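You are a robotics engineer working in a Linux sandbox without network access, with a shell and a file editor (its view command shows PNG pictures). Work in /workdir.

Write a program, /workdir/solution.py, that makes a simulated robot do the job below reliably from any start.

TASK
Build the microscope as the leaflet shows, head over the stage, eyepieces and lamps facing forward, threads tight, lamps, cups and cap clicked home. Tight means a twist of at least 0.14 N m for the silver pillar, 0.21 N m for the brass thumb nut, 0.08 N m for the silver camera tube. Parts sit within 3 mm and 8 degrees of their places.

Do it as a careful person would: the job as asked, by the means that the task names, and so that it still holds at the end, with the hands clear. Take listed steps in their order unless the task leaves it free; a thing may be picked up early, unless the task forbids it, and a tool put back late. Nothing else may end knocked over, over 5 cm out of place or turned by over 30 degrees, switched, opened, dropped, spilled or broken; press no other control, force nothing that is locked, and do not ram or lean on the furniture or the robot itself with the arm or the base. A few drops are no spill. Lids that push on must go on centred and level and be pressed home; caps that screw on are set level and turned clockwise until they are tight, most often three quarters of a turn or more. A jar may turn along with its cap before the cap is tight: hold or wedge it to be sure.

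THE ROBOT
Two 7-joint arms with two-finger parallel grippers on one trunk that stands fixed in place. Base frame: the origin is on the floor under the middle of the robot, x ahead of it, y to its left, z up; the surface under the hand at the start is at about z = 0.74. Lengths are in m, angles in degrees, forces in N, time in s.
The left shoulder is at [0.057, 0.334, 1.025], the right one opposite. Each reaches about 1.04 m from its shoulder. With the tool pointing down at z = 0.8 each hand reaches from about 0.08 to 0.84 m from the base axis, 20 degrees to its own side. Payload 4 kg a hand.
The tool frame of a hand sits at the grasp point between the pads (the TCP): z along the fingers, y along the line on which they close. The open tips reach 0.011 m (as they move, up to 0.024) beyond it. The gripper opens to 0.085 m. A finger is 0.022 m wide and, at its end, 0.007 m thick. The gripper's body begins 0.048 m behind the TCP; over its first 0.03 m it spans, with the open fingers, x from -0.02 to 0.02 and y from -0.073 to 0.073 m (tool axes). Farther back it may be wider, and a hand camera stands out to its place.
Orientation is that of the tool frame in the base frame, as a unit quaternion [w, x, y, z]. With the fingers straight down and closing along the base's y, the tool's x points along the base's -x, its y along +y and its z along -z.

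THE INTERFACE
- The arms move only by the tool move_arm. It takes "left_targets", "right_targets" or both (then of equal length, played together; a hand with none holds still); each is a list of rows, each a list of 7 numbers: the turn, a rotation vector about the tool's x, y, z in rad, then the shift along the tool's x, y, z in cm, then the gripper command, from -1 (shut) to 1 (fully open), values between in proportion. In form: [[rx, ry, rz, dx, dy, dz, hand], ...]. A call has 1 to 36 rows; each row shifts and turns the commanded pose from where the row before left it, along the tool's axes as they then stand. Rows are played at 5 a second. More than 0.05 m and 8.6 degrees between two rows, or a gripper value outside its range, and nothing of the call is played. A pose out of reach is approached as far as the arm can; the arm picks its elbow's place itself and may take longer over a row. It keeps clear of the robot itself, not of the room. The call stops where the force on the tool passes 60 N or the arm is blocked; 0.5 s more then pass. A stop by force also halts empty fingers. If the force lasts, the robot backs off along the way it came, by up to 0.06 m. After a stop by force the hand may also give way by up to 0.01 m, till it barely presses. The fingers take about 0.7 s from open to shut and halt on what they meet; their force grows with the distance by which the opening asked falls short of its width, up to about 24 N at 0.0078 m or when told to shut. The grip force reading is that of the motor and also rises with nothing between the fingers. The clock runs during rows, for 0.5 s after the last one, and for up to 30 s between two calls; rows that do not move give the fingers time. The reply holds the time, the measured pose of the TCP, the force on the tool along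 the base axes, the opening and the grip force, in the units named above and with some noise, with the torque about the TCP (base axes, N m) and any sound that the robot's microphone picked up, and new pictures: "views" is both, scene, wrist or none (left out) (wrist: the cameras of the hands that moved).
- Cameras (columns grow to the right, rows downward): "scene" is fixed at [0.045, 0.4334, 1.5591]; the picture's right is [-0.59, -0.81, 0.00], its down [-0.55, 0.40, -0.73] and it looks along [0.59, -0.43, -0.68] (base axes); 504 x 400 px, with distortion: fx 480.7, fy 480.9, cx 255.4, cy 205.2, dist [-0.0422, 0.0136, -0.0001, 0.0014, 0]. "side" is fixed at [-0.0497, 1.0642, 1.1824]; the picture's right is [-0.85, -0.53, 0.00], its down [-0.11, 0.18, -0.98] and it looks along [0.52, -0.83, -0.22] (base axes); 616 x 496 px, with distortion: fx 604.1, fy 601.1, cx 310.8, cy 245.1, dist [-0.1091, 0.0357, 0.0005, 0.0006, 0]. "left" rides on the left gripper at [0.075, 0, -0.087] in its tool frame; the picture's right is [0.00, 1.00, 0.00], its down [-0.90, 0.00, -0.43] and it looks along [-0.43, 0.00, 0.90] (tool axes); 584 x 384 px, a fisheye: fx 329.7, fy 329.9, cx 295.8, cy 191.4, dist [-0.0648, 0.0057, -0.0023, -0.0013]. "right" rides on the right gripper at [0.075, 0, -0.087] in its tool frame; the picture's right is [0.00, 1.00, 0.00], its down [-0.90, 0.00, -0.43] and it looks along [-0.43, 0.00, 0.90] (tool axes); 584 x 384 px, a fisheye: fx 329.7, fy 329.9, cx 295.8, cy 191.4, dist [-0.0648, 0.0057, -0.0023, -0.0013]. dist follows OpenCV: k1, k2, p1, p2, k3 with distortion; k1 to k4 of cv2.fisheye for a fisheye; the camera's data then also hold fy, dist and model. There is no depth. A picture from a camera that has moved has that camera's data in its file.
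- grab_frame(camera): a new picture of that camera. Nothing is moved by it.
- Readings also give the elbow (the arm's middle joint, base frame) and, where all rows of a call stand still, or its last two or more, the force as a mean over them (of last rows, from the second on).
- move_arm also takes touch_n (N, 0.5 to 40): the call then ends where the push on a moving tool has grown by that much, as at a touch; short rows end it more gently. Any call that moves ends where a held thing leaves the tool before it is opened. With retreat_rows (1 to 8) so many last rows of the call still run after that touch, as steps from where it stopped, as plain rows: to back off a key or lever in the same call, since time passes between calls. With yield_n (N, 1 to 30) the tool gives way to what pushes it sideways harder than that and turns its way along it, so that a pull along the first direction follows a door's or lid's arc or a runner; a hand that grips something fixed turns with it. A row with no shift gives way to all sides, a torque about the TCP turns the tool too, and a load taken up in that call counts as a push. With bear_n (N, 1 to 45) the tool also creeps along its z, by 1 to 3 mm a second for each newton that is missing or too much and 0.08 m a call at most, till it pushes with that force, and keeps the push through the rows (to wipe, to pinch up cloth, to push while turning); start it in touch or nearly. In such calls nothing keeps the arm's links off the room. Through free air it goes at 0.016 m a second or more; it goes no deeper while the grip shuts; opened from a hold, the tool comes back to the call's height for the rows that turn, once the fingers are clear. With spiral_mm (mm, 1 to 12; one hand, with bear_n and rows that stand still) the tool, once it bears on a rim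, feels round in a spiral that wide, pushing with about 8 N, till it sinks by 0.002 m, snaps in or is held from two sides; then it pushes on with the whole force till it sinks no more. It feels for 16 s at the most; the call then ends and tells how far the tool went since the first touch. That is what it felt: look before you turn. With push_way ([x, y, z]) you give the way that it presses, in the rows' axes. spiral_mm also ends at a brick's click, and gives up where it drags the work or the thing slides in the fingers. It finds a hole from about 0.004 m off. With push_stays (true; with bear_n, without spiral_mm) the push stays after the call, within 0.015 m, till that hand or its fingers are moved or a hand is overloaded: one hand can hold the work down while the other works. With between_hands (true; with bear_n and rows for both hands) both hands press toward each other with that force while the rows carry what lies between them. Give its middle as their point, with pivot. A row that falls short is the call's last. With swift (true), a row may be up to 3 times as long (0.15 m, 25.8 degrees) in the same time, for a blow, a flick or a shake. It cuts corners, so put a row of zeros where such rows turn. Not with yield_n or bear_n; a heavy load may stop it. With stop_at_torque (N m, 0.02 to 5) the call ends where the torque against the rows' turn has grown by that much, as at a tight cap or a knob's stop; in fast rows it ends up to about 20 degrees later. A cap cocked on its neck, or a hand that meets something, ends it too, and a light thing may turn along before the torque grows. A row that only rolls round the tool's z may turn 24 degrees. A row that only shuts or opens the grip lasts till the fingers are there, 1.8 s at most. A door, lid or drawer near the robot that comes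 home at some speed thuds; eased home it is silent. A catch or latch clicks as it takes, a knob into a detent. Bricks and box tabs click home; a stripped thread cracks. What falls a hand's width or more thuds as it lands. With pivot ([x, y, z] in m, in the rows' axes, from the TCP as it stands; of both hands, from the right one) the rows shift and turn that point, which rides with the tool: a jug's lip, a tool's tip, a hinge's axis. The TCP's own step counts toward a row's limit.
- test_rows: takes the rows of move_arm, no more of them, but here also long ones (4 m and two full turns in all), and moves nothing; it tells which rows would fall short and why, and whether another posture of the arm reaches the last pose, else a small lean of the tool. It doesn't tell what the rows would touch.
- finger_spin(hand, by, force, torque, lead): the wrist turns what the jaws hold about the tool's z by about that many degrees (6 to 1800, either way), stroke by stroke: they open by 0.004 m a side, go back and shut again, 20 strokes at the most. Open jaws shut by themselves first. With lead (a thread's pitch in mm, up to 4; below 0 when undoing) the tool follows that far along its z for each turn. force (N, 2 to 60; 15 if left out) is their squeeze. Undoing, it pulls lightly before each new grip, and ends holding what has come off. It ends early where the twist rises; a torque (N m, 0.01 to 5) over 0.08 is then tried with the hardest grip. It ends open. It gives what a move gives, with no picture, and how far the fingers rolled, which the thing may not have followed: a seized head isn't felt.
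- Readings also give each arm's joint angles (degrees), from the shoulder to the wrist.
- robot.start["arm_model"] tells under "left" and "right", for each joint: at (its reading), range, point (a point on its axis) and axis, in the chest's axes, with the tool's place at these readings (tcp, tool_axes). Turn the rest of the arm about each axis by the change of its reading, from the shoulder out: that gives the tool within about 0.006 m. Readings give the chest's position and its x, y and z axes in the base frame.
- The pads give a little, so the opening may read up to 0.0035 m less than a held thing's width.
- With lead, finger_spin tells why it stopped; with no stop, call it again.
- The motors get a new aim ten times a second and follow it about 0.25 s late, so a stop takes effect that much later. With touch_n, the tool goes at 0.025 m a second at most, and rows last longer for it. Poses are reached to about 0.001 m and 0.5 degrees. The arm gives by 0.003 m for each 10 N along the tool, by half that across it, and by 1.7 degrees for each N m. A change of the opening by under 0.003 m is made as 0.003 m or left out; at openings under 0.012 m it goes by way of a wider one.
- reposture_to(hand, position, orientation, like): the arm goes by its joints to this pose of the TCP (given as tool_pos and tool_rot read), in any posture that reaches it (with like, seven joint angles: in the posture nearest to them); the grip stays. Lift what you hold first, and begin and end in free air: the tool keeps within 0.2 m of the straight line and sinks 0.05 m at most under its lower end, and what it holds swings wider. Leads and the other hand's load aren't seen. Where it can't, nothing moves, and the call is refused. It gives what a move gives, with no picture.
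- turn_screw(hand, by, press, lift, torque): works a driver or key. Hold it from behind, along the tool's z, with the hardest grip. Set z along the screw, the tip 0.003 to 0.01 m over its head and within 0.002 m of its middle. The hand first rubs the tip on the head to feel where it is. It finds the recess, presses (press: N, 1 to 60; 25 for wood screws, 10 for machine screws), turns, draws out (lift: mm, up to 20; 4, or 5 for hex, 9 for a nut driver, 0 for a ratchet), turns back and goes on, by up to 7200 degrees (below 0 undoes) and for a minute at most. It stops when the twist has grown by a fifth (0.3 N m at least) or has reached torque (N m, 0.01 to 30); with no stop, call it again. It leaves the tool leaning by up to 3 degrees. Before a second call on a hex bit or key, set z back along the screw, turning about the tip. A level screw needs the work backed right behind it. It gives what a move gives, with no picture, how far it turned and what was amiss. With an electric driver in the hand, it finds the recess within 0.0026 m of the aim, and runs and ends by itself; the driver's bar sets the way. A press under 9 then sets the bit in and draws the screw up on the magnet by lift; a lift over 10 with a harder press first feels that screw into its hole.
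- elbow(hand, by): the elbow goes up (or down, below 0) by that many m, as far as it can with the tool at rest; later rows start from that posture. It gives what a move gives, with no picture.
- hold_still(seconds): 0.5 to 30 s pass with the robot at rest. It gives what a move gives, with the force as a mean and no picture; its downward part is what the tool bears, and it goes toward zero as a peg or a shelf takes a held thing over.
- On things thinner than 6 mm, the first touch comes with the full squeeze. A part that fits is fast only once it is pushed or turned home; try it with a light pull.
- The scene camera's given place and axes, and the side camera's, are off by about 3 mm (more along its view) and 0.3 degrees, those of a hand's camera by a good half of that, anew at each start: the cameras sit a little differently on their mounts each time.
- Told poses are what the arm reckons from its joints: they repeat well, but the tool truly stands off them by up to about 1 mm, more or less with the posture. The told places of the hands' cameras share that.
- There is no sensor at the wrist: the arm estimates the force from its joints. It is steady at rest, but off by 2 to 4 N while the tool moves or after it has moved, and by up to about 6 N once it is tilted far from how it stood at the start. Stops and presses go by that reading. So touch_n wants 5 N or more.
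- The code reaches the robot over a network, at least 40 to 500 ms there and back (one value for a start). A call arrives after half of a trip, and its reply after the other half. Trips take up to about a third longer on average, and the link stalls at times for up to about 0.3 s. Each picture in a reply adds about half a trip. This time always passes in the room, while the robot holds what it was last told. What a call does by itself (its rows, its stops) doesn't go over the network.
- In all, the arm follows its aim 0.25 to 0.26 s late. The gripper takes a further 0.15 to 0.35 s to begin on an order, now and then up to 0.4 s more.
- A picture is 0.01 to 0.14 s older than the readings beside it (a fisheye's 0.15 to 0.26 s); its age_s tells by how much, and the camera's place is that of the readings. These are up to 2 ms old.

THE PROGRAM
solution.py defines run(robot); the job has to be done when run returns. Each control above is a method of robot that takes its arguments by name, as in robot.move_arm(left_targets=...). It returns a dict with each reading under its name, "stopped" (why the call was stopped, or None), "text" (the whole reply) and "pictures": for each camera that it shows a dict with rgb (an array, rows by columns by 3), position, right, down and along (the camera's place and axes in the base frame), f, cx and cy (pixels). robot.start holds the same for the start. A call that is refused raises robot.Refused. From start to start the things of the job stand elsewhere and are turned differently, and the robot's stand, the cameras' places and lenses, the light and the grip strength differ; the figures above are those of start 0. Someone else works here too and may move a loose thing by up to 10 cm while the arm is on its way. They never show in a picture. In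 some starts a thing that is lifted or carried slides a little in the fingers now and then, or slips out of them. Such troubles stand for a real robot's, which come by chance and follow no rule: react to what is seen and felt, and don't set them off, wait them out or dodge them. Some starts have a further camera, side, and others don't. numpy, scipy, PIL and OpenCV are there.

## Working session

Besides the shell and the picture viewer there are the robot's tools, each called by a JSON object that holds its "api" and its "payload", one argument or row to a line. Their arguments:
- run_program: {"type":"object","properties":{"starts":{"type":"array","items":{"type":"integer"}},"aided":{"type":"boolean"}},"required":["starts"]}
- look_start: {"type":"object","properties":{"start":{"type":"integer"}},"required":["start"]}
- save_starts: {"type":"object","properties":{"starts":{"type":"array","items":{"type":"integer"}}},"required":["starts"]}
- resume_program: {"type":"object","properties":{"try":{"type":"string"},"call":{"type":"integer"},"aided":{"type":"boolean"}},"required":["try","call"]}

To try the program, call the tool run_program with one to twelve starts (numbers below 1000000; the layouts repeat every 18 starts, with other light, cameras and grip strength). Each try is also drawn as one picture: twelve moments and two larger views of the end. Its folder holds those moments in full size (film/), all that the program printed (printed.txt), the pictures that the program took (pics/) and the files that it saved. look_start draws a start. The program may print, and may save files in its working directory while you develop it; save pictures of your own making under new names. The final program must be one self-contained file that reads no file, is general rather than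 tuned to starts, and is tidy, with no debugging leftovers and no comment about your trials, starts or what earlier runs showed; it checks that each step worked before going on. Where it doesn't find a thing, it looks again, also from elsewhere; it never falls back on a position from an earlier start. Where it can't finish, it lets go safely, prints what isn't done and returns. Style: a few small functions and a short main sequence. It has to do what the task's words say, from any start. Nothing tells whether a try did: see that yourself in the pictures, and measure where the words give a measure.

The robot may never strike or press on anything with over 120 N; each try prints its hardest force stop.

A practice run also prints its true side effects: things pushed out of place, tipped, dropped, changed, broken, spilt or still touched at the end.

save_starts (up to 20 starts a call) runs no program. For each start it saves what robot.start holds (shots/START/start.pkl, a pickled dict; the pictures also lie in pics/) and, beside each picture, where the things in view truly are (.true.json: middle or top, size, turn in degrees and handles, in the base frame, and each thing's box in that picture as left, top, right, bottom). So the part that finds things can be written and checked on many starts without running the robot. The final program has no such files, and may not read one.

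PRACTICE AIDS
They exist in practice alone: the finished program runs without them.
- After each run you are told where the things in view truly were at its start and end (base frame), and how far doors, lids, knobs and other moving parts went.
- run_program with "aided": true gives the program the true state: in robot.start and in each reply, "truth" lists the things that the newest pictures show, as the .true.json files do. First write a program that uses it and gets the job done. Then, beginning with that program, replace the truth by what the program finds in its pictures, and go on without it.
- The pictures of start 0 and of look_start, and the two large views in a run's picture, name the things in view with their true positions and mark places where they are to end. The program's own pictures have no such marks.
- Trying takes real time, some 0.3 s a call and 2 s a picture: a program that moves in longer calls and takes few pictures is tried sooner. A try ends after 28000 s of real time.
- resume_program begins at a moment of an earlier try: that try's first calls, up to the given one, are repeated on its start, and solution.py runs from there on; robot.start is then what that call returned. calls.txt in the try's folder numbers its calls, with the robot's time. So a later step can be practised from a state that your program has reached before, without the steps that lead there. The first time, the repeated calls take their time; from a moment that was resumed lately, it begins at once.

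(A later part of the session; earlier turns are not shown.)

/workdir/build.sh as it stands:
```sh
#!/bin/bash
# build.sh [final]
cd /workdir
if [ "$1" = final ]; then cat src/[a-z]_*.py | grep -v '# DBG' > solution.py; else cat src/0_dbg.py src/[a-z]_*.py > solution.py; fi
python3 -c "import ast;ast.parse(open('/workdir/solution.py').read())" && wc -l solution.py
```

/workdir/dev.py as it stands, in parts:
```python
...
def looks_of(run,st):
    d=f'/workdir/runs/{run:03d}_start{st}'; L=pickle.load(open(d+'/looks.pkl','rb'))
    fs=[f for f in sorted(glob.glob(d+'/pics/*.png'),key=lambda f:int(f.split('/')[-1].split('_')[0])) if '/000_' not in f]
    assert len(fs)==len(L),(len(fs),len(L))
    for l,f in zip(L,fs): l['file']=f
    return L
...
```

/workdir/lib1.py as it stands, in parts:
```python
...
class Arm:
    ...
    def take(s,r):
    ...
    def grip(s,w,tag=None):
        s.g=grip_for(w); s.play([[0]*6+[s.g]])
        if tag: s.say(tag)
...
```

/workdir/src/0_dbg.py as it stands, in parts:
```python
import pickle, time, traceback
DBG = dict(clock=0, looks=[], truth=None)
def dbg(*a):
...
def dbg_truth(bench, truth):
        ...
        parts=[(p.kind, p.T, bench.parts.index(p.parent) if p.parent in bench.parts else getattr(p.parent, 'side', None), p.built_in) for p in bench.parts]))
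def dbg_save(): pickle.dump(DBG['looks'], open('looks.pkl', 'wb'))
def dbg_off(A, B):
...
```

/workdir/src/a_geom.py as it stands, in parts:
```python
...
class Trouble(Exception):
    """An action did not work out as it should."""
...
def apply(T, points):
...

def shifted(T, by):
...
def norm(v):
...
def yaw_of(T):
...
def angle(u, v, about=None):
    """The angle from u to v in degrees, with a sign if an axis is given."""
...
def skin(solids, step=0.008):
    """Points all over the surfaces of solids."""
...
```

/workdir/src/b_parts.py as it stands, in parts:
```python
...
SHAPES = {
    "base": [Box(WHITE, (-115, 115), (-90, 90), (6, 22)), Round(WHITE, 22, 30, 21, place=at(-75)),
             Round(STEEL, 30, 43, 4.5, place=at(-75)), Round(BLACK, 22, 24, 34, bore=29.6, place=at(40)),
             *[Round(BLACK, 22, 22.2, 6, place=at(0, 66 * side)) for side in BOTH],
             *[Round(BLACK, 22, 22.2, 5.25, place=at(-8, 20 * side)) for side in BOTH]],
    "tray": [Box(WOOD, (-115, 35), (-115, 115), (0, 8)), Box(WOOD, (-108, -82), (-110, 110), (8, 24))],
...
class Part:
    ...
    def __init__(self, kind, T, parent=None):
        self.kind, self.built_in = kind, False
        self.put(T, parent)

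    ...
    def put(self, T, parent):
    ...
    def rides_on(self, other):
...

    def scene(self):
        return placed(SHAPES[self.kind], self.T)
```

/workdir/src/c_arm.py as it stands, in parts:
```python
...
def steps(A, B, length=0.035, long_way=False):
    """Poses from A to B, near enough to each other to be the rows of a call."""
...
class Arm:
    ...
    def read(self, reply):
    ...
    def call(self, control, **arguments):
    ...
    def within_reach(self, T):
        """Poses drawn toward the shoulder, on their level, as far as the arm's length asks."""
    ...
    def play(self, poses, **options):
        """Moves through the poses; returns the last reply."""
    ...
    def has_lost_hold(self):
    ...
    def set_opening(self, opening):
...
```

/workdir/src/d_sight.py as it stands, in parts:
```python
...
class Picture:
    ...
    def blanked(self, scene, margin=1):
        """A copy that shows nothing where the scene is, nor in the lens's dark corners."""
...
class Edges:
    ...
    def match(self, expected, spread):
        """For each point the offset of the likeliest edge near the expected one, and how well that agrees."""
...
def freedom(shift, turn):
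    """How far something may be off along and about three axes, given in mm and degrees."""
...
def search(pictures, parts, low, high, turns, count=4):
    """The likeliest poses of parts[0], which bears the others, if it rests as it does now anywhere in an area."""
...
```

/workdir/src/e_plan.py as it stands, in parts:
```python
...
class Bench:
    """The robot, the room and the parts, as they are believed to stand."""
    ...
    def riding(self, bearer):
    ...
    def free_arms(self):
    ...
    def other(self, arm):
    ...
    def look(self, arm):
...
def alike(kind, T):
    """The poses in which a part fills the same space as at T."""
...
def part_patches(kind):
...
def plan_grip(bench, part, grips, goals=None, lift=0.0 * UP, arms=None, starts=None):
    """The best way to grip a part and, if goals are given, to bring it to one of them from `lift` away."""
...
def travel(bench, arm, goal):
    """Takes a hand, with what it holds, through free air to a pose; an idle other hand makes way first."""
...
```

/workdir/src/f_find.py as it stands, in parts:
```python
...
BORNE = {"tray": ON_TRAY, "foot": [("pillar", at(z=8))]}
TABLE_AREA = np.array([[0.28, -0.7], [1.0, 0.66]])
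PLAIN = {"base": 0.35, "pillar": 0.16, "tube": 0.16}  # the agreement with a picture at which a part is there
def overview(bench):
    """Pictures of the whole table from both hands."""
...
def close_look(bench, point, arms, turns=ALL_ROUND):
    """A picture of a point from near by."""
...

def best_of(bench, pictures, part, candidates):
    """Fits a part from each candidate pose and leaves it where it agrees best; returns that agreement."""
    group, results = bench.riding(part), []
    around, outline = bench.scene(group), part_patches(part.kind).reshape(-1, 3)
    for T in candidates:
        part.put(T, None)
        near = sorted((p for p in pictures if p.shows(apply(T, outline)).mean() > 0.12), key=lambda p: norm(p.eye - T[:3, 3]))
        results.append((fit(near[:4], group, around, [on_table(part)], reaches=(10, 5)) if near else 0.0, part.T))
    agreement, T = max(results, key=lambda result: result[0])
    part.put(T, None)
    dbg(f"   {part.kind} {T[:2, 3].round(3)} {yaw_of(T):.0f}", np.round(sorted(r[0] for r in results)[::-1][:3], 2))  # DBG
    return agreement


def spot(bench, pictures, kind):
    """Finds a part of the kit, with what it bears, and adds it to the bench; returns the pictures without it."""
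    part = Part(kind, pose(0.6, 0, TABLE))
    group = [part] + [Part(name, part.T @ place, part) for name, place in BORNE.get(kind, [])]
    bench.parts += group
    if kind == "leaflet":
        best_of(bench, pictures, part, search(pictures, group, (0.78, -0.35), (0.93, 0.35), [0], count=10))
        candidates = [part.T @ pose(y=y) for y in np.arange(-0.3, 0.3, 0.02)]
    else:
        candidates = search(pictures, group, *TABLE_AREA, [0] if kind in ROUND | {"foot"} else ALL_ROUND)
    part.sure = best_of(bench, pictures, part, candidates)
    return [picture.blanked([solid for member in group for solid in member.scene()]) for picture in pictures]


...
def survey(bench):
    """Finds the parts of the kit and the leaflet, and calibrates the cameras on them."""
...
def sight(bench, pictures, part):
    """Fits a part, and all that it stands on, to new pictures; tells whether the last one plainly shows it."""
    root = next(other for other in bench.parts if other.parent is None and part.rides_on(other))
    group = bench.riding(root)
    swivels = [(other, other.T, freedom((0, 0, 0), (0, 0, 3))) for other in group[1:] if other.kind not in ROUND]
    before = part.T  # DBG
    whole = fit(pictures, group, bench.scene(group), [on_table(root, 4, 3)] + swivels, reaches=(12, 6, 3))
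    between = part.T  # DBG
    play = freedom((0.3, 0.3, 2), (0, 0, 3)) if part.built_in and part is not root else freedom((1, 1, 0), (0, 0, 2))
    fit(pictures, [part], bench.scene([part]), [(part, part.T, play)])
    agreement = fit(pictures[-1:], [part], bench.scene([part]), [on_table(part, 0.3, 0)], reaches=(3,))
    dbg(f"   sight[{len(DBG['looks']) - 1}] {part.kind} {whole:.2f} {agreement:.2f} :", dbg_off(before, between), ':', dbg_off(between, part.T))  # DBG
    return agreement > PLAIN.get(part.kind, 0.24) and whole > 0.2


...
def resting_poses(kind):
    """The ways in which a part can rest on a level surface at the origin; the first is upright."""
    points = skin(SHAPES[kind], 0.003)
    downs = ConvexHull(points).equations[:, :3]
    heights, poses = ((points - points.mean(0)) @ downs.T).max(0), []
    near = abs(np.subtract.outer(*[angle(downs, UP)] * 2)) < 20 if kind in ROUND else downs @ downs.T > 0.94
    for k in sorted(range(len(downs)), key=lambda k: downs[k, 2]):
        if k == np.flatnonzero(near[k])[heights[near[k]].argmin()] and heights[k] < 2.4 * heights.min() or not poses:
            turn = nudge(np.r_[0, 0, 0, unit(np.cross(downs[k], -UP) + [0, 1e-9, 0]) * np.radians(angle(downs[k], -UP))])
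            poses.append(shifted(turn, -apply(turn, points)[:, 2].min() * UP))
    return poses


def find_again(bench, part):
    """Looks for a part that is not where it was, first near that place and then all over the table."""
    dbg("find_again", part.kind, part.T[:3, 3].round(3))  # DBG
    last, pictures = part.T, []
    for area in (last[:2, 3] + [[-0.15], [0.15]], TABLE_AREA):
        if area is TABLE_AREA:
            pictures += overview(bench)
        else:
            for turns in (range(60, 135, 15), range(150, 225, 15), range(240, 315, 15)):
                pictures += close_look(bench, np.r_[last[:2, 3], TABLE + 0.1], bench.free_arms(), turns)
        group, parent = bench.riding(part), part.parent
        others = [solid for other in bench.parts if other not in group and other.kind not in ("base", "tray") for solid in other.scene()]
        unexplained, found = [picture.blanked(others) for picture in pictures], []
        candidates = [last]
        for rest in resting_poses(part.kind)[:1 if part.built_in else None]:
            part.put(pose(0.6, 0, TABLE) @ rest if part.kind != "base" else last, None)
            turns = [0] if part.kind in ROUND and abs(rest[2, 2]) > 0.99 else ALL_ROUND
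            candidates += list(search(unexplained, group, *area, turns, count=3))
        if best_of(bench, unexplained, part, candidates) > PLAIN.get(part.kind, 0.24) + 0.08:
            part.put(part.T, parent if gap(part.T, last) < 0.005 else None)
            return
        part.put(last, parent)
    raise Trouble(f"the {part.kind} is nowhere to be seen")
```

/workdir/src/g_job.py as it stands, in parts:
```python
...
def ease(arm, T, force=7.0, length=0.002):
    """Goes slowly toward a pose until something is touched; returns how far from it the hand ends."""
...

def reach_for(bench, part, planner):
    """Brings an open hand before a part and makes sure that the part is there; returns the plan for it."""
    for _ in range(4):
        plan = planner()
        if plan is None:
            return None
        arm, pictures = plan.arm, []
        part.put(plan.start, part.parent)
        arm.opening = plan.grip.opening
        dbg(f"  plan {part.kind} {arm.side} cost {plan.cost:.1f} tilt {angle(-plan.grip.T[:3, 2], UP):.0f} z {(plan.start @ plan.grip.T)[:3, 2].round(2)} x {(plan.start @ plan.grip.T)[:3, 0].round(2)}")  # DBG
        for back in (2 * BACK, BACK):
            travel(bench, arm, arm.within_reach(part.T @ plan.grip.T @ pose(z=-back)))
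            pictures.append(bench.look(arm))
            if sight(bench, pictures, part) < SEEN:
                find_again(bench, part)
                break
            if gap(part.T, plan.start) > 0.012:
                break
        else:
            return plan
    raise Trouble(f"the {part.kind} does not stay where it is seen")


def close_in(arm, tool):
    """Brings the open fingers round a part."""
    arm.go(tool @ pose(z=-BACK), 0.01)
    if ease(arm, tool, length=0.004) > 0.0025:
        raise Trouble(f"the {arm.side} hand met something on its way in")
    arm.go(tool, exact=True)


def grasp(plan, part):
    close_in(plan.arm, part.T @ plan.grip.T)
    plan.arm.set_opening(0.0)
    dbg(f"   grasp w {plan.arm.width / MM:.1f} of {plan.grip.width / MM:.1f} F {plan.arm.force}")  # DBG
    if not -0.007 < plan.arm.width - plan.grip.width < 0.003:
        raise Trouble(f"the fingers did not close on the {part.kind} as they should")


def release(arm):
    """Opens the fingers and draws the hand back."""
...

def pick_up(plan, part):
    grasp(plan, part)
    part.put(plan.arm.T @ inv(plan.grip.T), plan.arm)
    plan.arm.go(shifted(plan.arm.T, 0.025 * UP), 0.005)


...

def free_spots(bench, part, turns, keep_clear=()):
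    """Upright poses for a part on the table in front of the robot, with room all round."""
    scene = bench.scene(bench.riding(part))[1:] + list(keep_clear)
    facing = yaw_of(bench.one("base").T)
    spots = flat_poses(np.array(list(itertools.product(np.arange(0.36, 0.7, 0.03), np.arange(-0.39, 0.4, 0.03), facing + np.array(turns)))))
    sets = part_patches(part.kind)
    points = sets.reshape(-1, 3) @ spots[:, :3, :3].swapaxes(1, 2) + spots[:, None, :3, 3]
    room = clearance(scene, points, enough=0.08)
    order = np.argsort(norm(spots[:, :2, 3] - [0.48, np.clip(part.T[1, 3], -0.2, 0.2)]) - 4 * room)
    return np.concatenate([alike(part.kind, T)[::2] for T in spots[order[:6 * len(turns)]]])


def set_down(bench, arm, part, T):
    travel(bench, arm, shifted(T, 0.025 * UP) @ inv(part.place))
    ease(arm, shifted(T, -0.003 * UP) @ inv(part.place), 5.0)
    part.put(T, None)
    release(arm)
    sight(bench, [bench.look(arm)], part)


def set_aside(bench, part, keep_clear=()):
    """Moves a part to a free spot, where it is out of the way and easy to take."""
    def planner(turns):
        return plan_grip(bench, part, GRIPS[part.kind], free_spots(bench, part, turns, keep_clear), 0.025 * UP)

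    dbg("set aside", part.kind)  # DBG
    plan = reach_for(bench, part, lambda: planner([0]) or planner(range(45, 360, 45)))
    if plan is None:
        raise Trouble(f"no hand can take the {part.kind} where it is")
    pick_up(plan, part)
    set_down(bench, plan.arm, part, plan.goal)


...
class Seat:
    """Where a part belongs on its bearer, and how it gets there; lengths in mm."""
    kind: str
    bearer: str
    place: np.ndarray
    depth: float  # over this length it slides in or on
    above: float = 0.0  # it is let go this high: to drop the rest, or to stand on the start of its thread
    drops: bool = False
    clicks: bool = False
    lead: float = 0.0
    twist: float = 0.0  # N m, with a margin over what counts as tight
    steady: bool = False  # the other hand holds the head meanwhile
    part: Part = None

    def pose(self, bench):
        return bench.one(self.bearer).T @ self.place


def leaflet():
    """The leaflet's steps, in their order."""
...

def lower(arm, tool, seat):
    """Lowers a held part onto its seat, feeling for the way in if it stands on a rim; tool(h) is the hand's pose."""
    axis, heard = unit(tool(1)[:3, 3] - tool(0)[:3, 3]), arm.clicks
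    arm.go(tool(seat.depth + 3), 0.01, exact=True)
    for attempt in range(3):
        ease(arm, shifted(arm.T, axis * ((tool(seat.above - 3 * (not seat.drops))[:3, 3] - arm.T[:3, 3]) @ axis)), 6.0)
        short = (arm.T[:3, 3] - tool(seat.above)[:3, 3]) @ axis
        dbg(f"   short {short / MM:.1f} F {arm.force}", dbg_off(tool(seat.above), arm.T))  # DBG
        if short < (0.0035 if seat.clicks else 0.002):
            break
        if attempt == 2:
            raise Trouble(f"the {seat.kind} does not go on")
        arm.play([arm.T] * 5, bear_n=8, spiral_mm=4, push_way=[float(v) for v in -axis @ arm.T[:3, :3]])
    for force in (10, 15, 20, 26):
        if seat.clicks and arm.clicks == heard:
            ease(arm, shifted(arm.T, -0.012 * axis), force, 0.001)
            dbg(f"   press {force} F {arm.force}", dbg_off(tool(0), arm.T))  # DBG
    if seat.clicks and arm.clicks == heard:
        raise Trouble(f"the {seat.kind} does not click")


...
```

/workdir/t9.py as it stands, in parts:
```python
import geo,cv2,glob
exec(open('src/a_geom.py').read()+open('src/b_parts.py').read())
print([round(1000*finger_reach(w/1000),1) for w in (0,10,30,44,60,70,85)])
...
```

```bash
cd /workdir && python3 - <<'EOF'
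s=open('src/b_parts.py').read()
s=s.replace('''    def scene(self):''','''    def root(self):
        return self.parent.root() if isinstance(self.parent, Part) else self

    def scene(self):''')
s=s.replace("self.kind, self.built_in = kind, False","self.kind, self.built_in, self.likely, self.bias = kind, False, [], np.eye(4)")
open('src/b_parts.py','w').write(s)

s=open('src/f_find.py').read()
s=s.replace('''    root = next(other for other in bench.parts if other.parent is None and part.rides_on(other))
''','''    root = part.root()
''')
s=s.replace('''    points = skin(SHAPES[kind], 0.003)
    downs =''','''    if kind == "base" or kind in BORNE:
        return [np.eye(4)]
    points = skin(SHAPES[kind], 0.003)
    downs =''')
s=s[:s.index("def find_again(")]+'''def find_again(bench, part):
    """Looks for a part that is not where it was, first near that place and then all over the table."""
    dbg("find_again", part.kind, part.T[:3, 3].round(3))  # DBG
    last, parent, group, pictures = part.T, part.parent, bench.riding(part), []
    others = [solid for other in bench.parts if other not in group and other.kind not in ("base", "tray") for solid in other.scene()]
    for area in (last[:2, 3] + [[-0.15], [0.15]], TABLE_AREA):
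        if area is TABLE_AREA:
            pictures += overview(bench)
        else:
            for turns in (range(60, 135, 15), range(150, 225, 15), range(240, 315, 15)):
                pictures += close_look(bench, last[:3, 3] + 0.1 * UP, bench.free_arms(), turns)
        unexplained, candidates = [picture.blanked(others) for picture in pictures], [last] + part.likely
        for rest in resting_poses(part.kind):
            part.put(pose(0.6, 0, TABLE) @ rest, None)
            turns = [0] if part.kind in ROUND | {"foot"} and abs(rest[2, 2]) > 0.99 else ALL_ROUND
            candidates += list(search(unexplained, group, *area, turns, count=3))
        if best_of(bench, unexplained, part, candidates) > PLAIN.get(part.kind, 0.24) + 0.08:
            part.put(part.T, parent if gap(part.T, last) < 0.005 else None)
            part.built_in &= part.parent is parent
            return
        part.put(last, parent)
    raise Trouble(f"the {part.kind} is nowhere to be seen")
'''
s=s.replace('''dbg(f"   {part.kind} {T[:2, 3].round(3)} {yaw_of(T):.0f}",''','''dbg(f"   {part.kind} {T[:3, 3].round(3)} {yaw_of(T):.0f} tilt {angle(T[:3, 2], UP):.0f}",''')
s=s.replace("    part.sure = best_of(bench, pictures, part, candidates)","    best_of(bench, pictures, part, candidates)")
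open('src/f_find.py','w').write(s)

s=open('src/g_job.py').read()
a=s.index("def reach_for("); b=s.index("def free_spots(")
s=s[:a]+'''def reach_for(bench, part, planner):
    """Brings an open hand before a part and makes sure that the part is there; returns the plan for it."""
    suspects = itertools.cycle([part.root(), part])
    for _ in range(4):
        plan = planner()
        if plan is None:
            return None
        arm, pictures = plan.arm, []
        part.put(plan.start, part.parent)
        arm.opening = plan.grip.opening
        dbg(f"  plan {part.kind} {arm.side} cost {plan.cost:.1f} tilt {angle(-plan.grip.T[:3, 2], UP):.0f} z {(plan.start @ plan.grip.T)[:3, 2].round(2)} x {(plan.start @ plan.grip.T)[:3, 0].round(2)}")  # DBG
        for back in (2 * BACK, BACK):
            travel(bench, arm, arm.within_reach(part.T @ plan.grip.T @ pose(z=-back)))
            pictures.append(bench.look(arm))
            if not sight(bench, pictures, part) and back == BACK:
                find_again(bench, next(suspects))
                break
            if gap(part.T, plan.start) > 0.012:
                break
        else:
            return plan
    raise Trouble(f"the {part.kind} does not stay where it is seen")


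def close_in(arm, tool):
    """Brings the open fingers round a part."""
    arm.go(tool @ pose(z=-BACK), 0.01)
    if ease(arm, tool, length=0.004) > 0.0025:
        raise Trouble(f"the {arm.side} hand met something on its way in")
    arm.go(tool, exact=True)


def grasp(plan, part):
    close_in(plan.arm, part.T @ plan.grip.T)
    plan.arm.set_opening(0.0)
    dbg(f"   grasp w {plan.arm.width / MM:.1f} of {plan.grip.width / MM:.1f} F {plan.arm.force}")  # DBG
    if not -0.007 < plan.arm.width - plan.grip.width < 0.003:
        raise Trouble(f"the fingers did not close on the {part.kind} as they should")
    plan.arm.held_width = plan.arm.width


def release(arm):
    """Opens the fingers and draws the hand back."""
    arm.steadies, arm.held_width = False, 0.0
    arm.set_opening(min(arm.width + 0.016, OPEN) if arm.opening == 0 else arm.opening)
    arm.play(arm.within_reach(steps(arm.T, arm.T @ pose(z=-BACK), 0.012)))


def seen_in_hand(bench, picture, part, slides):
    """Where a picture shows a held part in the tool frame, looking for it up to so many mm lower than it was."""
    arm, before, results = part.parent, part.place, []
    for slide in slides:
        part.put(shifted(arm.T @ before, -slide * MM * UP), arm)
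        free = [(part, arm.T, freedom((2, 0.1, 2), (0.1, 3, 0.1))), (part, part.T, freedom((0, 0, 0), (0, 0, 4 * (part.kind not in ROUND))))]
        results.append((fit([picture], [part], bench.scene([part]), free, reaches=(8, 4)) - abs(slide) / 500, part.place))
    part.place = before
    dbg(f"   in hand[{len(DBG['looks']) - 1}]", np.round([r[0] for r in results], 2), dbg_off(np.eye(4), max(results, key=lambda r: r[0])[1] @ inv(before)), f"w {arm.width / MM:.1f}")  # DBG
    return max(results, key=lambda result: result[0])[1]


def pick_up(bench, plan, part):
    arm = plan.arm
    grasp(plan, part)
    part.put(arm.T @ inv(plan.grip.T), arm)
    part.likely = [part.T]
    part.bias = inv(seen_in_hand(bench, bench.look(arm), part, [0])) @ part.place
    arm.go(shifted(arm.T, 0.025 * UP), 0.005)


def follow_slide(bench, picture, part):
    """Takes note if a part has slid in the fingers since it was gripped."""
    place = seen_in_hand(bench, picture, part, range(-4, 17, 4)) @ part.bias
    outline = part_patches(part.kind).reshape(-1, 3)
    if norm(apply(place, outline) - apply(part.place, outline)).mean() > 0.002:
        dbg("   SLID", part.kind, dbg_off(part.place, place))  # DBG
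        part.place = place


'''+s[b:]
s=s.replace('''    pick_up(plan, part)
    set_down(''','''    pick_up(bench, plan, part)
    set_down(''')
s=s.replace('''    travel(bench, arm, shifted(T, 0.025 * UP) @ inv(part.place))
    ease(''','''    travel(bench, arm, shifted(T, 0.025 * UP) @ inv(part.place))
    follow_slide(bench, bench.look(arm), part)
    arm.go(shifted(T, 0.015 * UP) @ inv(part.place), 0.005)
    ease(''')
s=s.replace("    part: Part = None\n","    part: Part = None\n    turn: float = 0.0\n")
s=s.replace('''    def pose(self, bench):
        return bench.one(self.bearer).T @ self.place
''','''    def pose(self, bench, height=0.0):
        return bench.one(self.bearer).T @ self.place @ at(z=height)
''')
a=s.index("def lower(")
s=s[:a]+'''def take(bench, seat):
    """Picks up a step's part by a grip that also suits its seat."""
    def planner():
        T = seat.pose(bench, seat.above) @ at(yaw=12 * (seat.kind == "focus arm"))
        return plan_grip(bench, part, GRIPS[part.kind], alike(part.kind, T), (seat.depth - seat.above + 14) * MM * T[:3, 2])

    part = seat.part
    for _ in range(3):
        plan = reach_for(bench, part, planner)
        if plan is not None:
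            seat.turn = yaw_of(inv(seat.pose(bench)) @ plan.goal)
            return pick_up(bench, plan, part)
        set_aside(bench, part)
    raise Trouble(f"no hand can bring the {part.kind} to its place")


def over_seat(bench, seat, height):
    """The pose of the hand that holds a step's part so many mm over its seat."""
    return seat.pose(bench, height) @ at(yaw=seat.turn) @ inv(seat.part.place)


def lower(bench, seat):
    """Lowers a held part onto its seat, feeling for the way in if it stands on a rim."""
    def height():
        return (seat.part.T[:3, 3] - seat.pose(bench, seat.above)[:3, 3]) @ axis

    arm, axis, enough = seat.part.parent, seat.pose(bench)[:3, 2], 0.0035 if seat.clicks else 0.002
    for attempt in range(3):
        ease(arm, shifted(arm.T, -axis * (height() + 0.003 * (not seat.drops))), 6.0)
        if height() > enough:
            follow_slide(bench, bench.look(arm), seat.part)
        dbg(f"   short {height() / MM:.1f} F {arm.force}", dbg_off(seat.pose(bench, seat.above) @ at(yaw=seat.turn), seat.part.T))  # DBG
        if height() < enough:
            return
        if attempt < 2:
            arm.play([arm.T] * 5, bear_n=8, spiral_mm=4, push_way=[float(v) for v in -axis @ arm.T[:3, :3]])
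    raise Trouble(f"the {seat.kind} does not go on")


def press_home(bench, seat, heard):
    arm = seat.part.parent
    for force in (10, 15, 20, 26):
        if arm.clicks == heard:
            ease(arm, shifted(arm.T, -0.012 * seat.pose(bench)[:3, 2]), force, 0.001)
            dbg(f"   press {force} F {arm.force}", dbg_off(seat.pose(bench) @ at(yaw=seat.turn), seat.part.T))  # DBG
    if arm.clicks == heard:
        raise Trouble(f"the {seat.kind} does not click")


def put_on(bench, seat):
    """Brings a held part over its seat, lets it down there and lets go."""
    part, arm, bearer = seat.part, seat.part.parent, bench.one(seat.bearer)
    travel(bench, arm, over_seat(bench, seat, seat.depth + 14))
    picture, heard = bench.look(arm), arm.clicks
    follow_slide(bench, picture, part)
    if not sight(bench, [picture], bearer):
        raise Trouble(f"the {bearer.kind} is not where it was")
    part.likely += [seat.pose(bench, seat.above * (not seat.drops)) @ at(yaw=seat.turn)]
    arm.go(over_seat(bench, seat, seat.depth + 6), 0.005, exact=True)
    try:
        lower(bench, seat)
        if seat.clicks:
            press_home(bench, seat, heard)
    except Trouble:
        arm.go(over_seat(bench, seat, seat.depth + 14), 0.005)
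        raise
    part.put(part.likely[-1], bearer)
    part.built_in = True
    release(arm)
    sight(bench, [bench.look(arm)], part)
    dbg("  seated", dbg_off(seat.pose(bench), part.T))  # DBG


def steady(bench, arm):
    """Has an arm take hold of the head, bring it exactly over the stage, and keep it there."""
    head = bench.one("head")
    if not arm.steadies:
        plan = reach_for(bench, head, lambda: plan_grip(bench, head, HEAD_HOLDS, arms=[arm]))
        if plan is None:
            raise Trouble(f"the {arm.side} hand cannot hold the head")
        grasp(plan, head)
        arm.steadies = True
        by = inv(head.T) @ bench.one("base").T @ at(40, 0, 101)
        dbg("   steady", dbg_off(np.eye(4), by))  # DBG
        arm.go(head.T @ shifted(by, [0, 0, -by[2, 3]]) @ inv(head.T) @ arm.T, 0.002)
        head.parent.place, head.place = at(-75, 0, 129), at(115, 0, -28)


def tighten(bench, seat):
    """Screws a part down from above until a second try turns it no further."""
    part = seat.part
    upright = [grip for grip in GRIPS[part.kind] if grip.T[2, 2] < -0.999 and grip.cost < 3]
    plan = reach_for(bench, part, lambda: plan_grip(bench, part, upright))
    if plan is None:
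        raise Trouble(f"no hand reaches the {part.kind} from above")
    arm, rolled = plan.arm, 0
    close_in(arm, part.T @ plan.grip.T)
    while rolled < 360 * (seat.above / seat.lead + 3):
        reply = arm.call("finger_spin", hand=arm.side, by=720, force=30, torque=seat.twist, lead=seat.lead)
        dbg("   spin", reply["fingers rolled"], (reply["stopped"] or "")[:30], f"z {arm.T[2, 3] / MM:.1f}")  # DBG
        rolled += max(reply["fingers rolled"], 90)
        if reply["fingers rolled"] < 12 and "torque asked" in reply["text"]:
            break
    else:
        raise Trouble(f"the {part.kind} does not get tight")
    part.put(seat.pose(bench), part.parent)
    arm.opening = arm.width
    release(arm)
    sight(bench, [bench.look(arm)], part)
    dbg("  tight", dbg_off(seat.pose(bench), part.T))  # DBG


def align(bench, seat):
    """Turns a clip or a lamp in its socket until it faces forward."""
    part = seat.part
    for _ in range(3):
        if abs(yaw_of(inv(seat.pose(bench)) @ part.T)) < 4:
            return
        plan = reach_for(bench, part, lambda: plan_grip(bench, part, GRIPS[part.kind], seat.pose(bench)[None]))
        if plan is None:
            break
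        grasp(plan, part)
        turned = part.T @ at(yaw=-yaw_of(inv(seat.pose(bench)) @ part.T))
        plan.arm.go(turned @ plan.grip.T, 0.002)
        part.put(turned, part.parent)
        release(plan.arm)
        sight(bench, [bench.look(plan.arm)], part)
        dbg("  aligned", dbg_off(seat.pose(bench), part.T))  # DBG
    raise Trouble(f"the {part.kind} does not face forward")


def build_in(bench, seat):
    """One step of the leaflet, from wherever an earlier attempt has left it."""
    dbg("STEP", seat.kind)  # DBG
    seat.part = seat.part or next(part for part in bench.all(seat.kind) if not part.built_in)
    if not seat.part.built_in:
        if seat.steady and not seat.lead:
            steady(bench, bench.arms[1])
        if seat.part.parent not in bench.arms:
            take(bench, seat)
        put_on(bench, seat)
    if seat.lead:
        if seat.steady:
            steady(bench, bench.arms[1])
        tighten(bench, seat)
    if seat.kind in ("clip", "lamp"):
        align(bench, seat)


def recover(bench):
    """After a mishap: frees the hands that hold nothing, and finds what they have lost."""
    for arm in bench.arms:
        arm.call("hold_still", seconds=1)
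        if arm.has_lost_hold() or not (arm.steadies or bench.riding(arm)):
            release(arm)
            for part in bench.riding(arm):
                part.put(pose(*part.T[:2, 3], TABLE), None)
                find_again(bench, part)


def insist(bench, action, *arguments):
    """Tries an action several times, putting things right in between."""
    for attempt in range(6):
        try:
            if attempt:
                recover(bench)
            return action(bench, *arguments)
        except Trouble as trouble:
            dbg("TROUBLE", trouble)  # DBG
            if attempt == 5:
                raise


def withdraw(bench):
    for arm in bench.arms:
        if arm.steadies:
            release(arm)
            sight(bench, [bench.look(arm)], bench.one("head"))
            dbg("head", dbg_off(bench.one("base").T @ at(40, 0, 101), bench.one("head").T))  # DBG
        travel(bench, arm, arm.rest)


def run(robot):
    bench = Bench(robot)
    try:
        survey(bench)
        bench.one("base").built_in = True
        insist(bench, draw_near)
        for seat in leaflet():
            insist(bench, build_in, seat)
        insist(bench, withdraw)
        dbg("DONE")  # DBG
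    except Exception:  # DBG
        dbg(traceback.format_exc()); print(traceback.format_exc()[-100:])  # DBG
    dbg_save(bench)  # DBG
'''
s=s.replace("    turn: float = 0.0\n","    turn: float = 0.0  # about its axis, as it suits the hand\n")
open('src/g_job.py','w').write(s)
s=open('src/0_dbg.py').read()
s=s.replace("def dbg_save(): pickle.dump(DBG['looks'], open('looks.pkl', 'wb'))","""def dbg_save(bench):
    pickle.dump(DBG['looks'], open('looks.pkl', 'wb'))
    r = bench.robot.grab_frame(camera='scene'); pickle.dump(r.get('truth'), open('end.pkl', 'wb')); dbg_truth(bench, r.get('truth'))""")
open('src/0_dbg.py','w').write(s)
s=open('dev.py').read()
s=s.replace("if '/000_' not in f]","if '/000_' not in f and 'scene' not in f.split('/')[-1]]").replace("import pickle,","import re,pickle,")
open('dev.py','w').write(s)
EOF
./build.sh; grep -n "fingers rolled" runs/022_start0/log.txt | head -2 | cut -c1-200
```

```text
1560 solution.py
69:375    spin {'stopped': None, 'clock': 374.6, 'fingers rolled': 720.0, 'strokes': 5} z 909.6
70:435    spin {'stopped': None, 'clock': 434.7, 'fingers rolled': 720.0, 'strokes': 5} z 907.5
```

{"api": "run_program", "payload": {
  "starts": [101,102,103,104],
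  "aided": true
}}

```text
start 101: the program ran to its end; ended at 1598 s after 727 calls; force stops 0; side effects: sc head is still touched; picture: runs/025_start101/film.png
truly, at the start (base frame, m): microscope base middle [0.625, -0.059, 0.761], turned -90.0 degrees; black stage plate middle [0.61, -0.245, 0.759], turned -78.0 degrees; stage clip middle [0.68, -0.214, 0.768], turned -78.0 degrees; stage clip middle [0.691, -0.263, 0.768], turned -78.0 degrees; blue spacer sleeve middle [0.872, 0.155, 0.787], turned -105.0 degrees; red thrust ring middle [0.625, -0.318, 0.758], turned -78.0 degrees; focus arm middle [0.53, 0.123, 0.765], turned -88.0 degrees; steel washer middle [0.64, -0.387, 0.757], turned -78.0 degrees; microscope head middle [0.633, 0.23, 0.818], turned 0.0 degrees; green eyepiece camera middle [0.94, -0.39, 0.766], turned -33.0 degrees; eyepiece middle [0.76, -0.477, 0.765], turned 129.0 degrees; eyepiece middle [0.488, -0.287, 0.765], turned 148.0 degrees; spot lamp middle [0.713, -0.32, 0.805], turned -78.0 degrees; spot lamp middle [0.725, -0.379, 0.805], turned -78.0 degrees; silver pillar middle [0.777, 0.142, 0.837], turned -75.0 degrees; brass thumb nut middle [0.452, -0.449, 0.747], turned 162.0 degrees
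truly, at the end (base frame, m): microscope base middle [0.57, -0.062, 0.761], turned -90.0 degrees; black stage plate middle [0.53, -0.061, 0.765], turned 13.0 degrees; stage clip middle [0.558, -0.041, 0.766], turned -94.0 degrees; stage clip middle [0.558, -0.082, 0.766], turned -90.0 degrees; blue spacer sleeve middle [0.644, -0.062, 0.817], turned -78.0 degrees; red thrust ring middle [0.645, -0.063, 0.867], turned 125.0 degrees; focus arm middle [0.581, -0.062, 0.893], turned -90.0 degrees; steel washer middle [0.645, -0.063, 0.92], turned 109.0 degrees; microscope head middle [0.522, -0.062, 0.918], turned -91.0 degrees; green eyepiece camera middle [0.54, -0.062, 1.012], turned 42.0 degrees; eyepiece middle [0.829, -0.46, 0.765], turned 81.0 degrees; eyepiece middle [0.492, -0.029, 0.991], turned 63.0 degrees; spot lamp middle [0.56, 0.004, 0.804], turned -92.0 degrees; spot lamp middle [0.559, -0.128, 0.804], turned -92.0 degrees; silver pillar middle [0.645, -0.062, 0.859], turned -120.0 degrees; brass thumb nut middle [0.645, -0.062, 0.928], turned 166.0 degrees
an take the {part.kind} where it is")
<run_path>.Trouble: no hand can take the eyepiece where it is

start 102: the program ran to its end; ended at 1581 s after 692 calls; force stops 0; side effects: sc tube is still touched; picture: runs/025_start102/film.png
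truly, at the start (base frame, m): microscope base middle [0.592, -0.094, 0.761], turned -87.0 degrees; black stage plate middle [0.658, -0.252, 0.759], turned -90.0 degrees; stage clip middle [0.734, -0.237, 0.768], turned -90.0 degrees; stage clip middle [0.734, -0.287, 0.768], turned -90.0 degrees; blue spacer sleeve middle [0.703, 0.176, 0.787], turned -121.0 degrees; red thrust ring middle [0.658, -0.327, 0.758], turned -90.0 degrees; focus arm middle [0.61, 0.055, 0.765], turned -90.0 degrees; steel washer middle [0.658, -0.397, 0.757], turned -90.0 degrees; microscope head middle [0.828, 0.128, 0.818], turned 8.0 degrees; green eyepiece camera middle [0.835, -0.501, 0.766], turned -112.0 degrees; eyepiece middle [0.678, -0.492, 0.765], turned -110.0 degrees; eyepiece middle [0.573, -0.587, 0.765], turned -142.0 degrees; spot lamp middle [0.743, -0.347, 0.805], turned -90.0 degrees; spot lamp middle [0.743, -0.407, 0.805], turned -90.0 degrees; silver pillar middle [0.772, 0.0, 0.837], turned -100.0 degrees; brass thumb nut middle [0.469, -0.248, 0.747], turned 134.0 degrees
truly, at the end (base frame, m): microscope base middle [0.581, -0.097, 0.761], turned -87.0 degrees; black stage plate middle [0.536, -0.091, 0.767], turned 74.0 degrees; stage clip middle [0.569, -0.077, 0.767], turned -88.0 degrees; stage clip middle [0.57, -0.117, 0.766], turned -87.0 degrees; blue spacer sleeve middle [0.657, -0.093, 0.817], turned 167.0 degrees; red thrust ring middle [0.656, -0.093, 0.867], turned -42.0 degrees; focus arm middle [0.596, -0.114, 0.894], turned -71.0 degrees; steel washer middle [0.657, -0.094, 0.92], turned -99.0 degrees; microscope head middle [0.541, -0.136, 0.932], turned -57.0 degrees; green eyepiece camera middle [0.835, -0.501, 0.766], turned -112.0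 degrees; eyepiece middle [0.678, -0.492, 0.765], turned -110.0 degrees; eyepiece middle [0.573, -0.587, 0.765], turned -142.0 degrees; spot lamp middle [0.568, -0.031, 0.804], turned -88.0 degrees; spot lamp middle [0.574, -0.163, 0.804], turned -88.0 degrees; silver pillar middle [0.656, -0.093, 0.859], turned -46.0 degrees; brass thumb nut middle [0.656, -0.093, 0.928], turned 47.0 degrees
 Trouble(f"the {bearer.kind} is not where it was")
<run_path>.Trouble: the head is not where it was

start 103: the program ran to its end; ended at 1343 s after 616 calls; force stops 0; side effects: sc head is still touched; picture: runs/025_start103/film.png
truly, at the start (base frame, m): microscope base middle [0.624, 0.064, 0.761], turned -91.0 degrees; black stage plate middle [0.589, -0.144, 0.759], turned -90.0 degrees; stage clip middle [0.664, -0.13, 0.768], turned -90.0 degrees; stage clip middle [0.664, -0.18, 0.768], turned -90.0 degrees; blue spacer sleeve middle [0.854, 0.396, 0.787], turned 44.0 degrees; red thrust ring middle [0.588, -0.219, 0.758], turned -90.0 degrees; focus arm middle [0.579, 0.314, 0.765], turned -123.0 degrees; steel washer middle [0.587, -0.289, 0.757], turned -90.0 degrees; microscope head middle [0.654, 0.503, 0.818], turned -53.0 degrees; green eyepiece camera middle [0.374, 0.015, 0.766], turned -25.0 degrees; eyepiece middle [0.484, 0.198, 0.765], turned -9.0 degrees; eyepiece middle [0.342, -0.133, 0.765], turned -60.0 degrees; spot lamp middle [0.673, -0.24, 0.805], turned -90.0 degrees; spot lamp middle [0.672, -0.3, 0.805], turned -90.0 degrees; silver pillar middle [0.748, 0.217, 0.837], turned -120.0 degrees; brass thumb nut middle [0.87, -0.246, 0.747], turned -132.0 degrees
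truly, at the end (base frame, m): microscope base middle [0.58, 0.068, 0.761], turned -90.0 degrees; black stage plate middle [0.54, 0.068, 0.765], turned 178.0 degrees; stage clip middle [0.569, 0.088, 0.766], turned -90.0 degrees; stage clip middle [0.568, 0.048, 0.766], turned -89.0 degrees; blue spacer sleeve middle [0.656, 0.067, 0.817], turned 22.0 degrees; red thrust ring middle [0.656, 0.067, 0.867], turned -70.0 degrees; focus arm middle [0.592, 0.067, 0.893], turned -90.0 degrees; steel washer middle [0.656, 0.067, 0.92], turned -162.0 degrees; microscope head middle [0.532, 0.068, 0.918], turned -91.0 degrees; green eyepiece camera middle [0.374, 0.015, 0.766], turned -25.0 degrees; eyepiece middle [0.484, 0.198, 0.765], turned -9.0 degrees; eyepiece middle [0.342, -0.133, 0.765], turned -60.0 degrees; spot lamp middle [0.571, 0.134, 0.804], turned -92.0 degrees; spot lamp middle [0.57, 0.002, 0.804], turned -92.0 degrees; silver pillar middle [0.655, 0.067, 0.859], turned -134.0 degrees; brass thumb nut middle [0.655, 0.067, 0.928], turned 118.0 degrees
o hand reaches the {part.kind} from above")
<run_path>.Trouble: no hand reaches the tube from above

start 104: the program ran to its end; ended at 1453 s after 734 calls; force stops 0; side effects: sc head is still touched; picture: runs/025_start104/film.png
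truly, at the start (base frame, m): microscope base middle [0.577, 0.1, 0.761], turned -93.0 degrees; black stage plate middle [0.617, -0.096, 0.759], turned -81.0 degrees; stage clip middle [0.689, -0.07, 0.768], turned -81.0 degrees; stage clip middle [0.697, -0.119, 0.768], turned -81.0 degrees; blue spacer sleeve middle [0.677, 0.312, 0.787], turned -171.0 degrees; red thrust ring middle [0.628, -0.17, 0.758], turned -81.0 degrees; focus arm middle [0.554, 0.26, 0.765], turned -91.0 degrees; steel washer middle [0.639, -0.24, 0.757], turned -81.0 degrees; microscope head middle [0.651, 0.424, 0.818], turned -51.0 degrees; green eyepiece camera middle [0.529, -0.225, 0.766], turned 24.0 degrees; eyepiece middle [0.607, -0.345, 0.765], turned -108.0 degrees; eyepiece middle [0.761, -0.363, 0.765], turned 21.0 degrees; spot lamp middle [0.715, -0.177, 0.805], turned -81.0 degrees; spot lamp middle [0.724, -0.237, 0.805], turned -81.0 degrees; silver pillar middle [0.752, 0.242, 0.837], turned -86.0 degrees; brass thumb nut middle [0.796, 0.157, 0.747], turned -82.0 degrees
truly, at the end (base frame, m): microscope base middle [0.558, 0.103, 0.761], turned -93.0 degrees; black stage plate middle [0.517, 0.105, 0.765], turned -104.0 degrees; stage clip middle [0.546, 0.123, 0.766], turned -93.0 degrees; stage clip middle [0.544, 0.084, 0.766], turned -94.0 degrees; blue spacer sleeve middle [0.632, 0.1, 0.817], turned 174.0 degrees; red thrust ring middle [0.632, 0.1, 0.867], turned -114.0 degrees; focus arm middle [0.569, 0.101, 0.893], turned -92.0 degrees; steel washer middle [0.633, 0.099, 0.92], turned 17.0 degrees; microscope head middle [0.51, 0.104, 0.919], turned -94.0 degrees; green eyepiece camera middle [0.529, -0.225, 0.766], turned 24.0 degrees; eyepiece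 middle [0.607, -0.345, 0.765], turned -108.0 degrees; eyepiece middle [0.761, -0.363, 0.765], turned 21.0 degrees; spot lamp middle [0.551, 0.169, 0.804], turned -93.0 degrees; spot lamp middle [0.544, 0.038, 0.804], turned -94.0 degrees; silver pillar middle [0.632, 0.099, 0.859], turned -149.0 degrees; brass thumb nut middle [0.632, 0.099, 0.928], turned 113.0 degrees
o hand reaches the {part.kind} from above")
<run_path>.Trouble: no hand reaches the tube from above
```

```bash
cd /workdir && cat > sm.py <<'EOF'
import sys,glob,re
# sm.py RUN [starts] : anomalies only
run=int(sys.argv[1]); dirs=[f'runs/{run:03d}_start{s}' for s in sys.argv[2:]] or sorted(glob.glob(f'runs/{run:03d}_start*'))
def num(s): return [float(x) for x in re.findall(r'-?\d+\.?\d*',s)]
for d in dirs:
    print('==',d.split('start')[1]); step=''; out=[]; nfind=0
    for l in open(d+'/log.txt'):
        l=re.sub(r'\s+',' ',l.strip()).replace('[ ','[').replace(' ]',']').replace('-0.0','0').replace(' 0.0 ',' 0 '); t,_,r=l.partition(' ')
        if r.startswith('STEP'): step=r[5:]; continue
        keep=r.startswith(('TROUBLE','SLID','find_again','set aside','DONE','aligned','head ')) and not r.startswith('head [') or 'Error' in l
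        if r.startswith('TRUTH'): keep=True; r=r[5:]
        if r.startswith('!') and 'snap' not in r and 'touch' not in r and 'torque asked' not in r and 'spiral' not in r and 'bore on' not in r and 'felt' not in r: keep=True
        if r.startswith('way') and num(r)[0]>1.6: keep=True
        if r.startswith(('seated','tight')):
            v=num(r); keep=max(abs(v[0]),abs(v[1]))>1.5 or (abs(v[2])>2.2 and not(r.startswith('seated') and step in('pillar','nut','tube')))
        if r.startswith('sight'):
            v=num(r.split(']')[1]); keep=v[1]<0.2 or v[0]<0.3; r=r.split(' :')[0]
        if nfind and re.match(r'[a-z ]+ \[.*tilt',r): keep=True
        nfind+=r.startswith('find_again')
        if keep:
            s=f'{step}: {r[:110]}'
            if out and out[-1][1]==s: out[-1][2]+=1
            else: out.append([t,s,1])
    for t,s,n in out[:int(__import__("os").environ.get("N",28))]: print(t,s,f'x{n}'*(n>1))
EOF
python3 sm.py 25
```

```text
== 101
124 : [16] base in [0 0 -3 0 0] 
203 clip: SLID clip -0.1 -0.1 -16.0 | 0 -0.1 4.5 
211 clip: [28] clip in [1 1 0 0 -4] 
217 clip: [29] clip in [0 0 0 0 0] 
276 pillar: SLID pillar 0.7 0 -2.9 | 0 -0.2 0 
491 lamp: way r risk 2.39 legs [9, 12, 8] 
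539 lamp: [51] lamp held [-2 1 -1 4 1] 
539 lamp: SLID lamp 0.6 -0.6 -10.9 | -1.0 -1.1 1.6 
553 lamp: [52] lamp in [0 0 1 0 -2] 
553 sleeve: way r risk 2.64 legs [3, 10] 
553 sleeve: TROUBLE the right arm finds no free way 
608 sleeve: [57] base in [3 0 -3 0 1] 
608 sleeve: [57] clip in [3 0 0 0 -1] 
608 sleeve: [57] clip in [3 0 0 0 0] 
608 sleeve: [57] lamp in [3 0 1 0 -1] 
608 sleeve: [57] pillar in [3 1 1 0 0] 
686 ring: [64] base in [0 0 -3 0 0] 
686 ring: [64] clip in [1 0 0 0 -1] 
686 ring: [64] lamp in [0 0 1 0 -1] 
686 ring: [64] pillar in [0 1 1 0 0] 
713 focus arm: [66] clip in [0 0 0 0 0] 
819 nut: [77] washer in [0 2 3 1 0] 
1100 nut: [84] focus arm in [-1 4 1 0 -4] 
1108 cap: [85] focus arm in [0 0 1 0 0] 
1170 head: [93] head held [1 0 -8 0 0] 
1170 head: SLID head -0.1 -3.7 -6.9 | -1.6 0 -1.2 
1173 head: [94] head held [1 -2 -1 1 2] 
1221 tube: SLID tube -0.5 -0.1 3.2 | 0 -1.7 0.0 
== 102
141 : [16] base in [0 0 -3 0 0] 
197 plate: SLID plate -2.3 -0.1 -16.8 | 0 1.8 0 
206 plate: [23] plate in [-7 8 2 4 0] 
206 plate: sight[23] plate 0.51 0.00 
318 pillar: SLID pillar -5.3 0 -3.0 | 0 2.2 0 
342 pillar: [39] pillar held [0 -1 4 2 0] 
342 pillar: SLID pillar -2.0 0 3.4 | 0 0.6 0 
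358 pillar: [40] pillar in [0 0 0 0 0] 
650 sleeve: way r risk 1.97 legs [2, 9, 14, 2] 
851 washer: [71] washer held [0 -1 3 1 0] 
873 washer: sight[73] washer 0.59 0.19 
897 nut: [75] nut loose [-78 11 0 0 0] 
897 nut: sight[75] nut 0.29 0.00 
897 nut: find_again nut [0.469 -0.248 0.74] 
921 nut: nut [0.392 -0.237 0.74] -0 tilt 0 [0.76 0.7 0.63] 
940 nut: [79] nut loose [-1 0 0 0 0] 
1248 nut: [87] focus arm in [0 4 1 0 -5] 
1259 cap: [88] focus arm in [1 -1 1 0 0] 
1302 head: set aside head 
1357 head: sight[97] head 0.29 0.29 
1438 head: [103] head in [-1 -2 1 0 4] 
1449 tube: [104] head in [-1 -1 1 0 0] 
1474 tube: SLID tube -0.7 0 2.5 | 0 -0.6 0.0 
1500 tube: [109] head in [-1 -6 1 1 10] 
1500 tube: SLID tube -0.8 0 1.9 | 0 0.0 0.0 
1520 tube: [110] focus arm in [0 -3 0 0 2] 
1520 tube: [110] head in [0 -8 1 0 19] 
1522 tube: TROUBLE the tube does not go on 
== 103
141 : [16] base in [0 -1 -3 0 0] 
197 plate: SLID plate -2.3 -0.1 -16.3 | 0 -0.2 0 
578 sleeve: way r risk 2.13 legs [2, 13, 2, 2] 
733 focus arm: SLID focus arm -1.9 0 0.7 | 0 1.9 -0.1 
745 focus arm: SLID focus arm 1.9 0 -0.6 | 0 -1.9 0.0 
775 washer: ! r the right upper arm leant on something, up to 70 N hardest press of base, trunk or arm so far: 69 N stops  
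775 washer: TROUBLE the right arm was held up: stopped in row 8 (right hand): the arm was blocked (upper arm on something  
777 washer: ! r hardest press of base, trunk or arm so far: 69 N stops so far: 1 x3
781 washer: ! l hardest press of base, trunk or arm so far: 69 N stops so far: 1 x5
788 washer: ! r hardest press of base, trunk or arm so far: 69 N stops so far: 1 x25
832 nut: ! r hardest press of base, trunk or arm so far: 69 N stops so far: 1 x28
884 nut: ! l hardest press of base, trunk or arm so far: 69 N stops so far: 1 x16
1126 nut: [81] focus arm in [-1 5 2 0 -5] 
1131 cap: ! l hardest press of base, trunk or arm so far: 69 N stops so far: 1 x4
1136 cap: [82] focus arm in [0 -1 2 0 0] 
1137 cap: ! l hardest press of base, trunk or arm so far: 69 N stops so far: 1 x20
1178 head: ! l hardest press of base, trunk or arm so far: 69 N stops so far: 1 x17
1207 head: SLID head -0.1 -4.7 -0.2 | -2.0 0 -1.8 
1209 head: ! l hardest press of base, trunk or arm so far: 69 N stops so far: 1 x7
1227 tube: ! l hardest press of base, trunk or arm so far: 69 N stops so far: 1 x25
1287 tube: [98] head in [-1 -6 -1 0 10] 
1290 tube: ! l hardest press of base, trunk or arm so far: 69 N stops so far: 1 x5
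1296 tube: [99] head in [0 -1 -1 0 6] 
1298 tube: ! l hardest press of base, trunk or arm so far: 69 N stops so far: 1 x2
1300 tube: [100] head in [0 -2 0 0 2] 
1302 tube: ! l hardest press of base, trunk or arm so far: 69 N stops so far: 1 x7
1314 tube: TROUBLE no hand reaches the tube from above 
1315 tube: ! r hardest press of base, trunk or arm so far: 69 N stops so far: 1 x3
== 104
141 : [16] base in [0 -1 -3 0 0] 
189 plate: SLID plate -2.1 0 -16.6 | 0 0.8 0 
223 clip: SLID clip 1.3 0.4 -3.0 | 0.1 -0.3 0 
229 clip: [28] clip held [2 0 4 1 1] 
251 clip: [29] clip in [0 -2 -1 0 6] 
262 clip: [30] clip in [0 0 -1 0 0] 
278 clip: aligned -0.4 -0.5 1.3 | 0 0.0 0.7 
309 clip: SLID clip -0.7 0.4 2.9 | -0.8 -1.4 0.3 
315 clip: [37] clip held [-1 0 -4 1 0] 
315 clip: SLID clip -0.1 -0.1 -11.7 | 0.2 0.4 1.3 
318 clip: [38] clip in [0 0 0 0 -1] 
574 lamp: [52] clip in [-1 -1 -2 0 -2] 
616 sleeve: way r risk 2.24 legs [2, 14, 2, 2] 
653 sleeve: TROUBLE the base is not where it was 
663 sleeve: [61] clip in [1 0 0 0 3] 
663 sleeve: [61] lamp in [3 1 1 0 1] 
663 sleeve: [61] pillar in [1 3 1 0 0] 
663 sleeve: TROUBLE the base is not where it was x2
693 sleeve: [64] base in [1 0 -3 0 3] 
693 sleeve: [64] clip in [-2 -1 -2 0 1] 
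693 sleeve: [64] lamp in [-3 0 2 0 3] 
716 sleeve: [65] sleeve in [0 5 0 0 0] 
731 ring: [66] base in [-1 0 -3 0 0] 
731 ring: [66] clip in [-1 -1 -2 0 -2] 
731 ring: [66] clip in [-1 -1 0 0 0] 
731 ring: [66] sleeve in [-1 0 0 0 0] 
731 ring: [66] lamp in [0 -1 2 0 1] 
731 ring: [66] lamp in [0 0 1 0 -1] 
```

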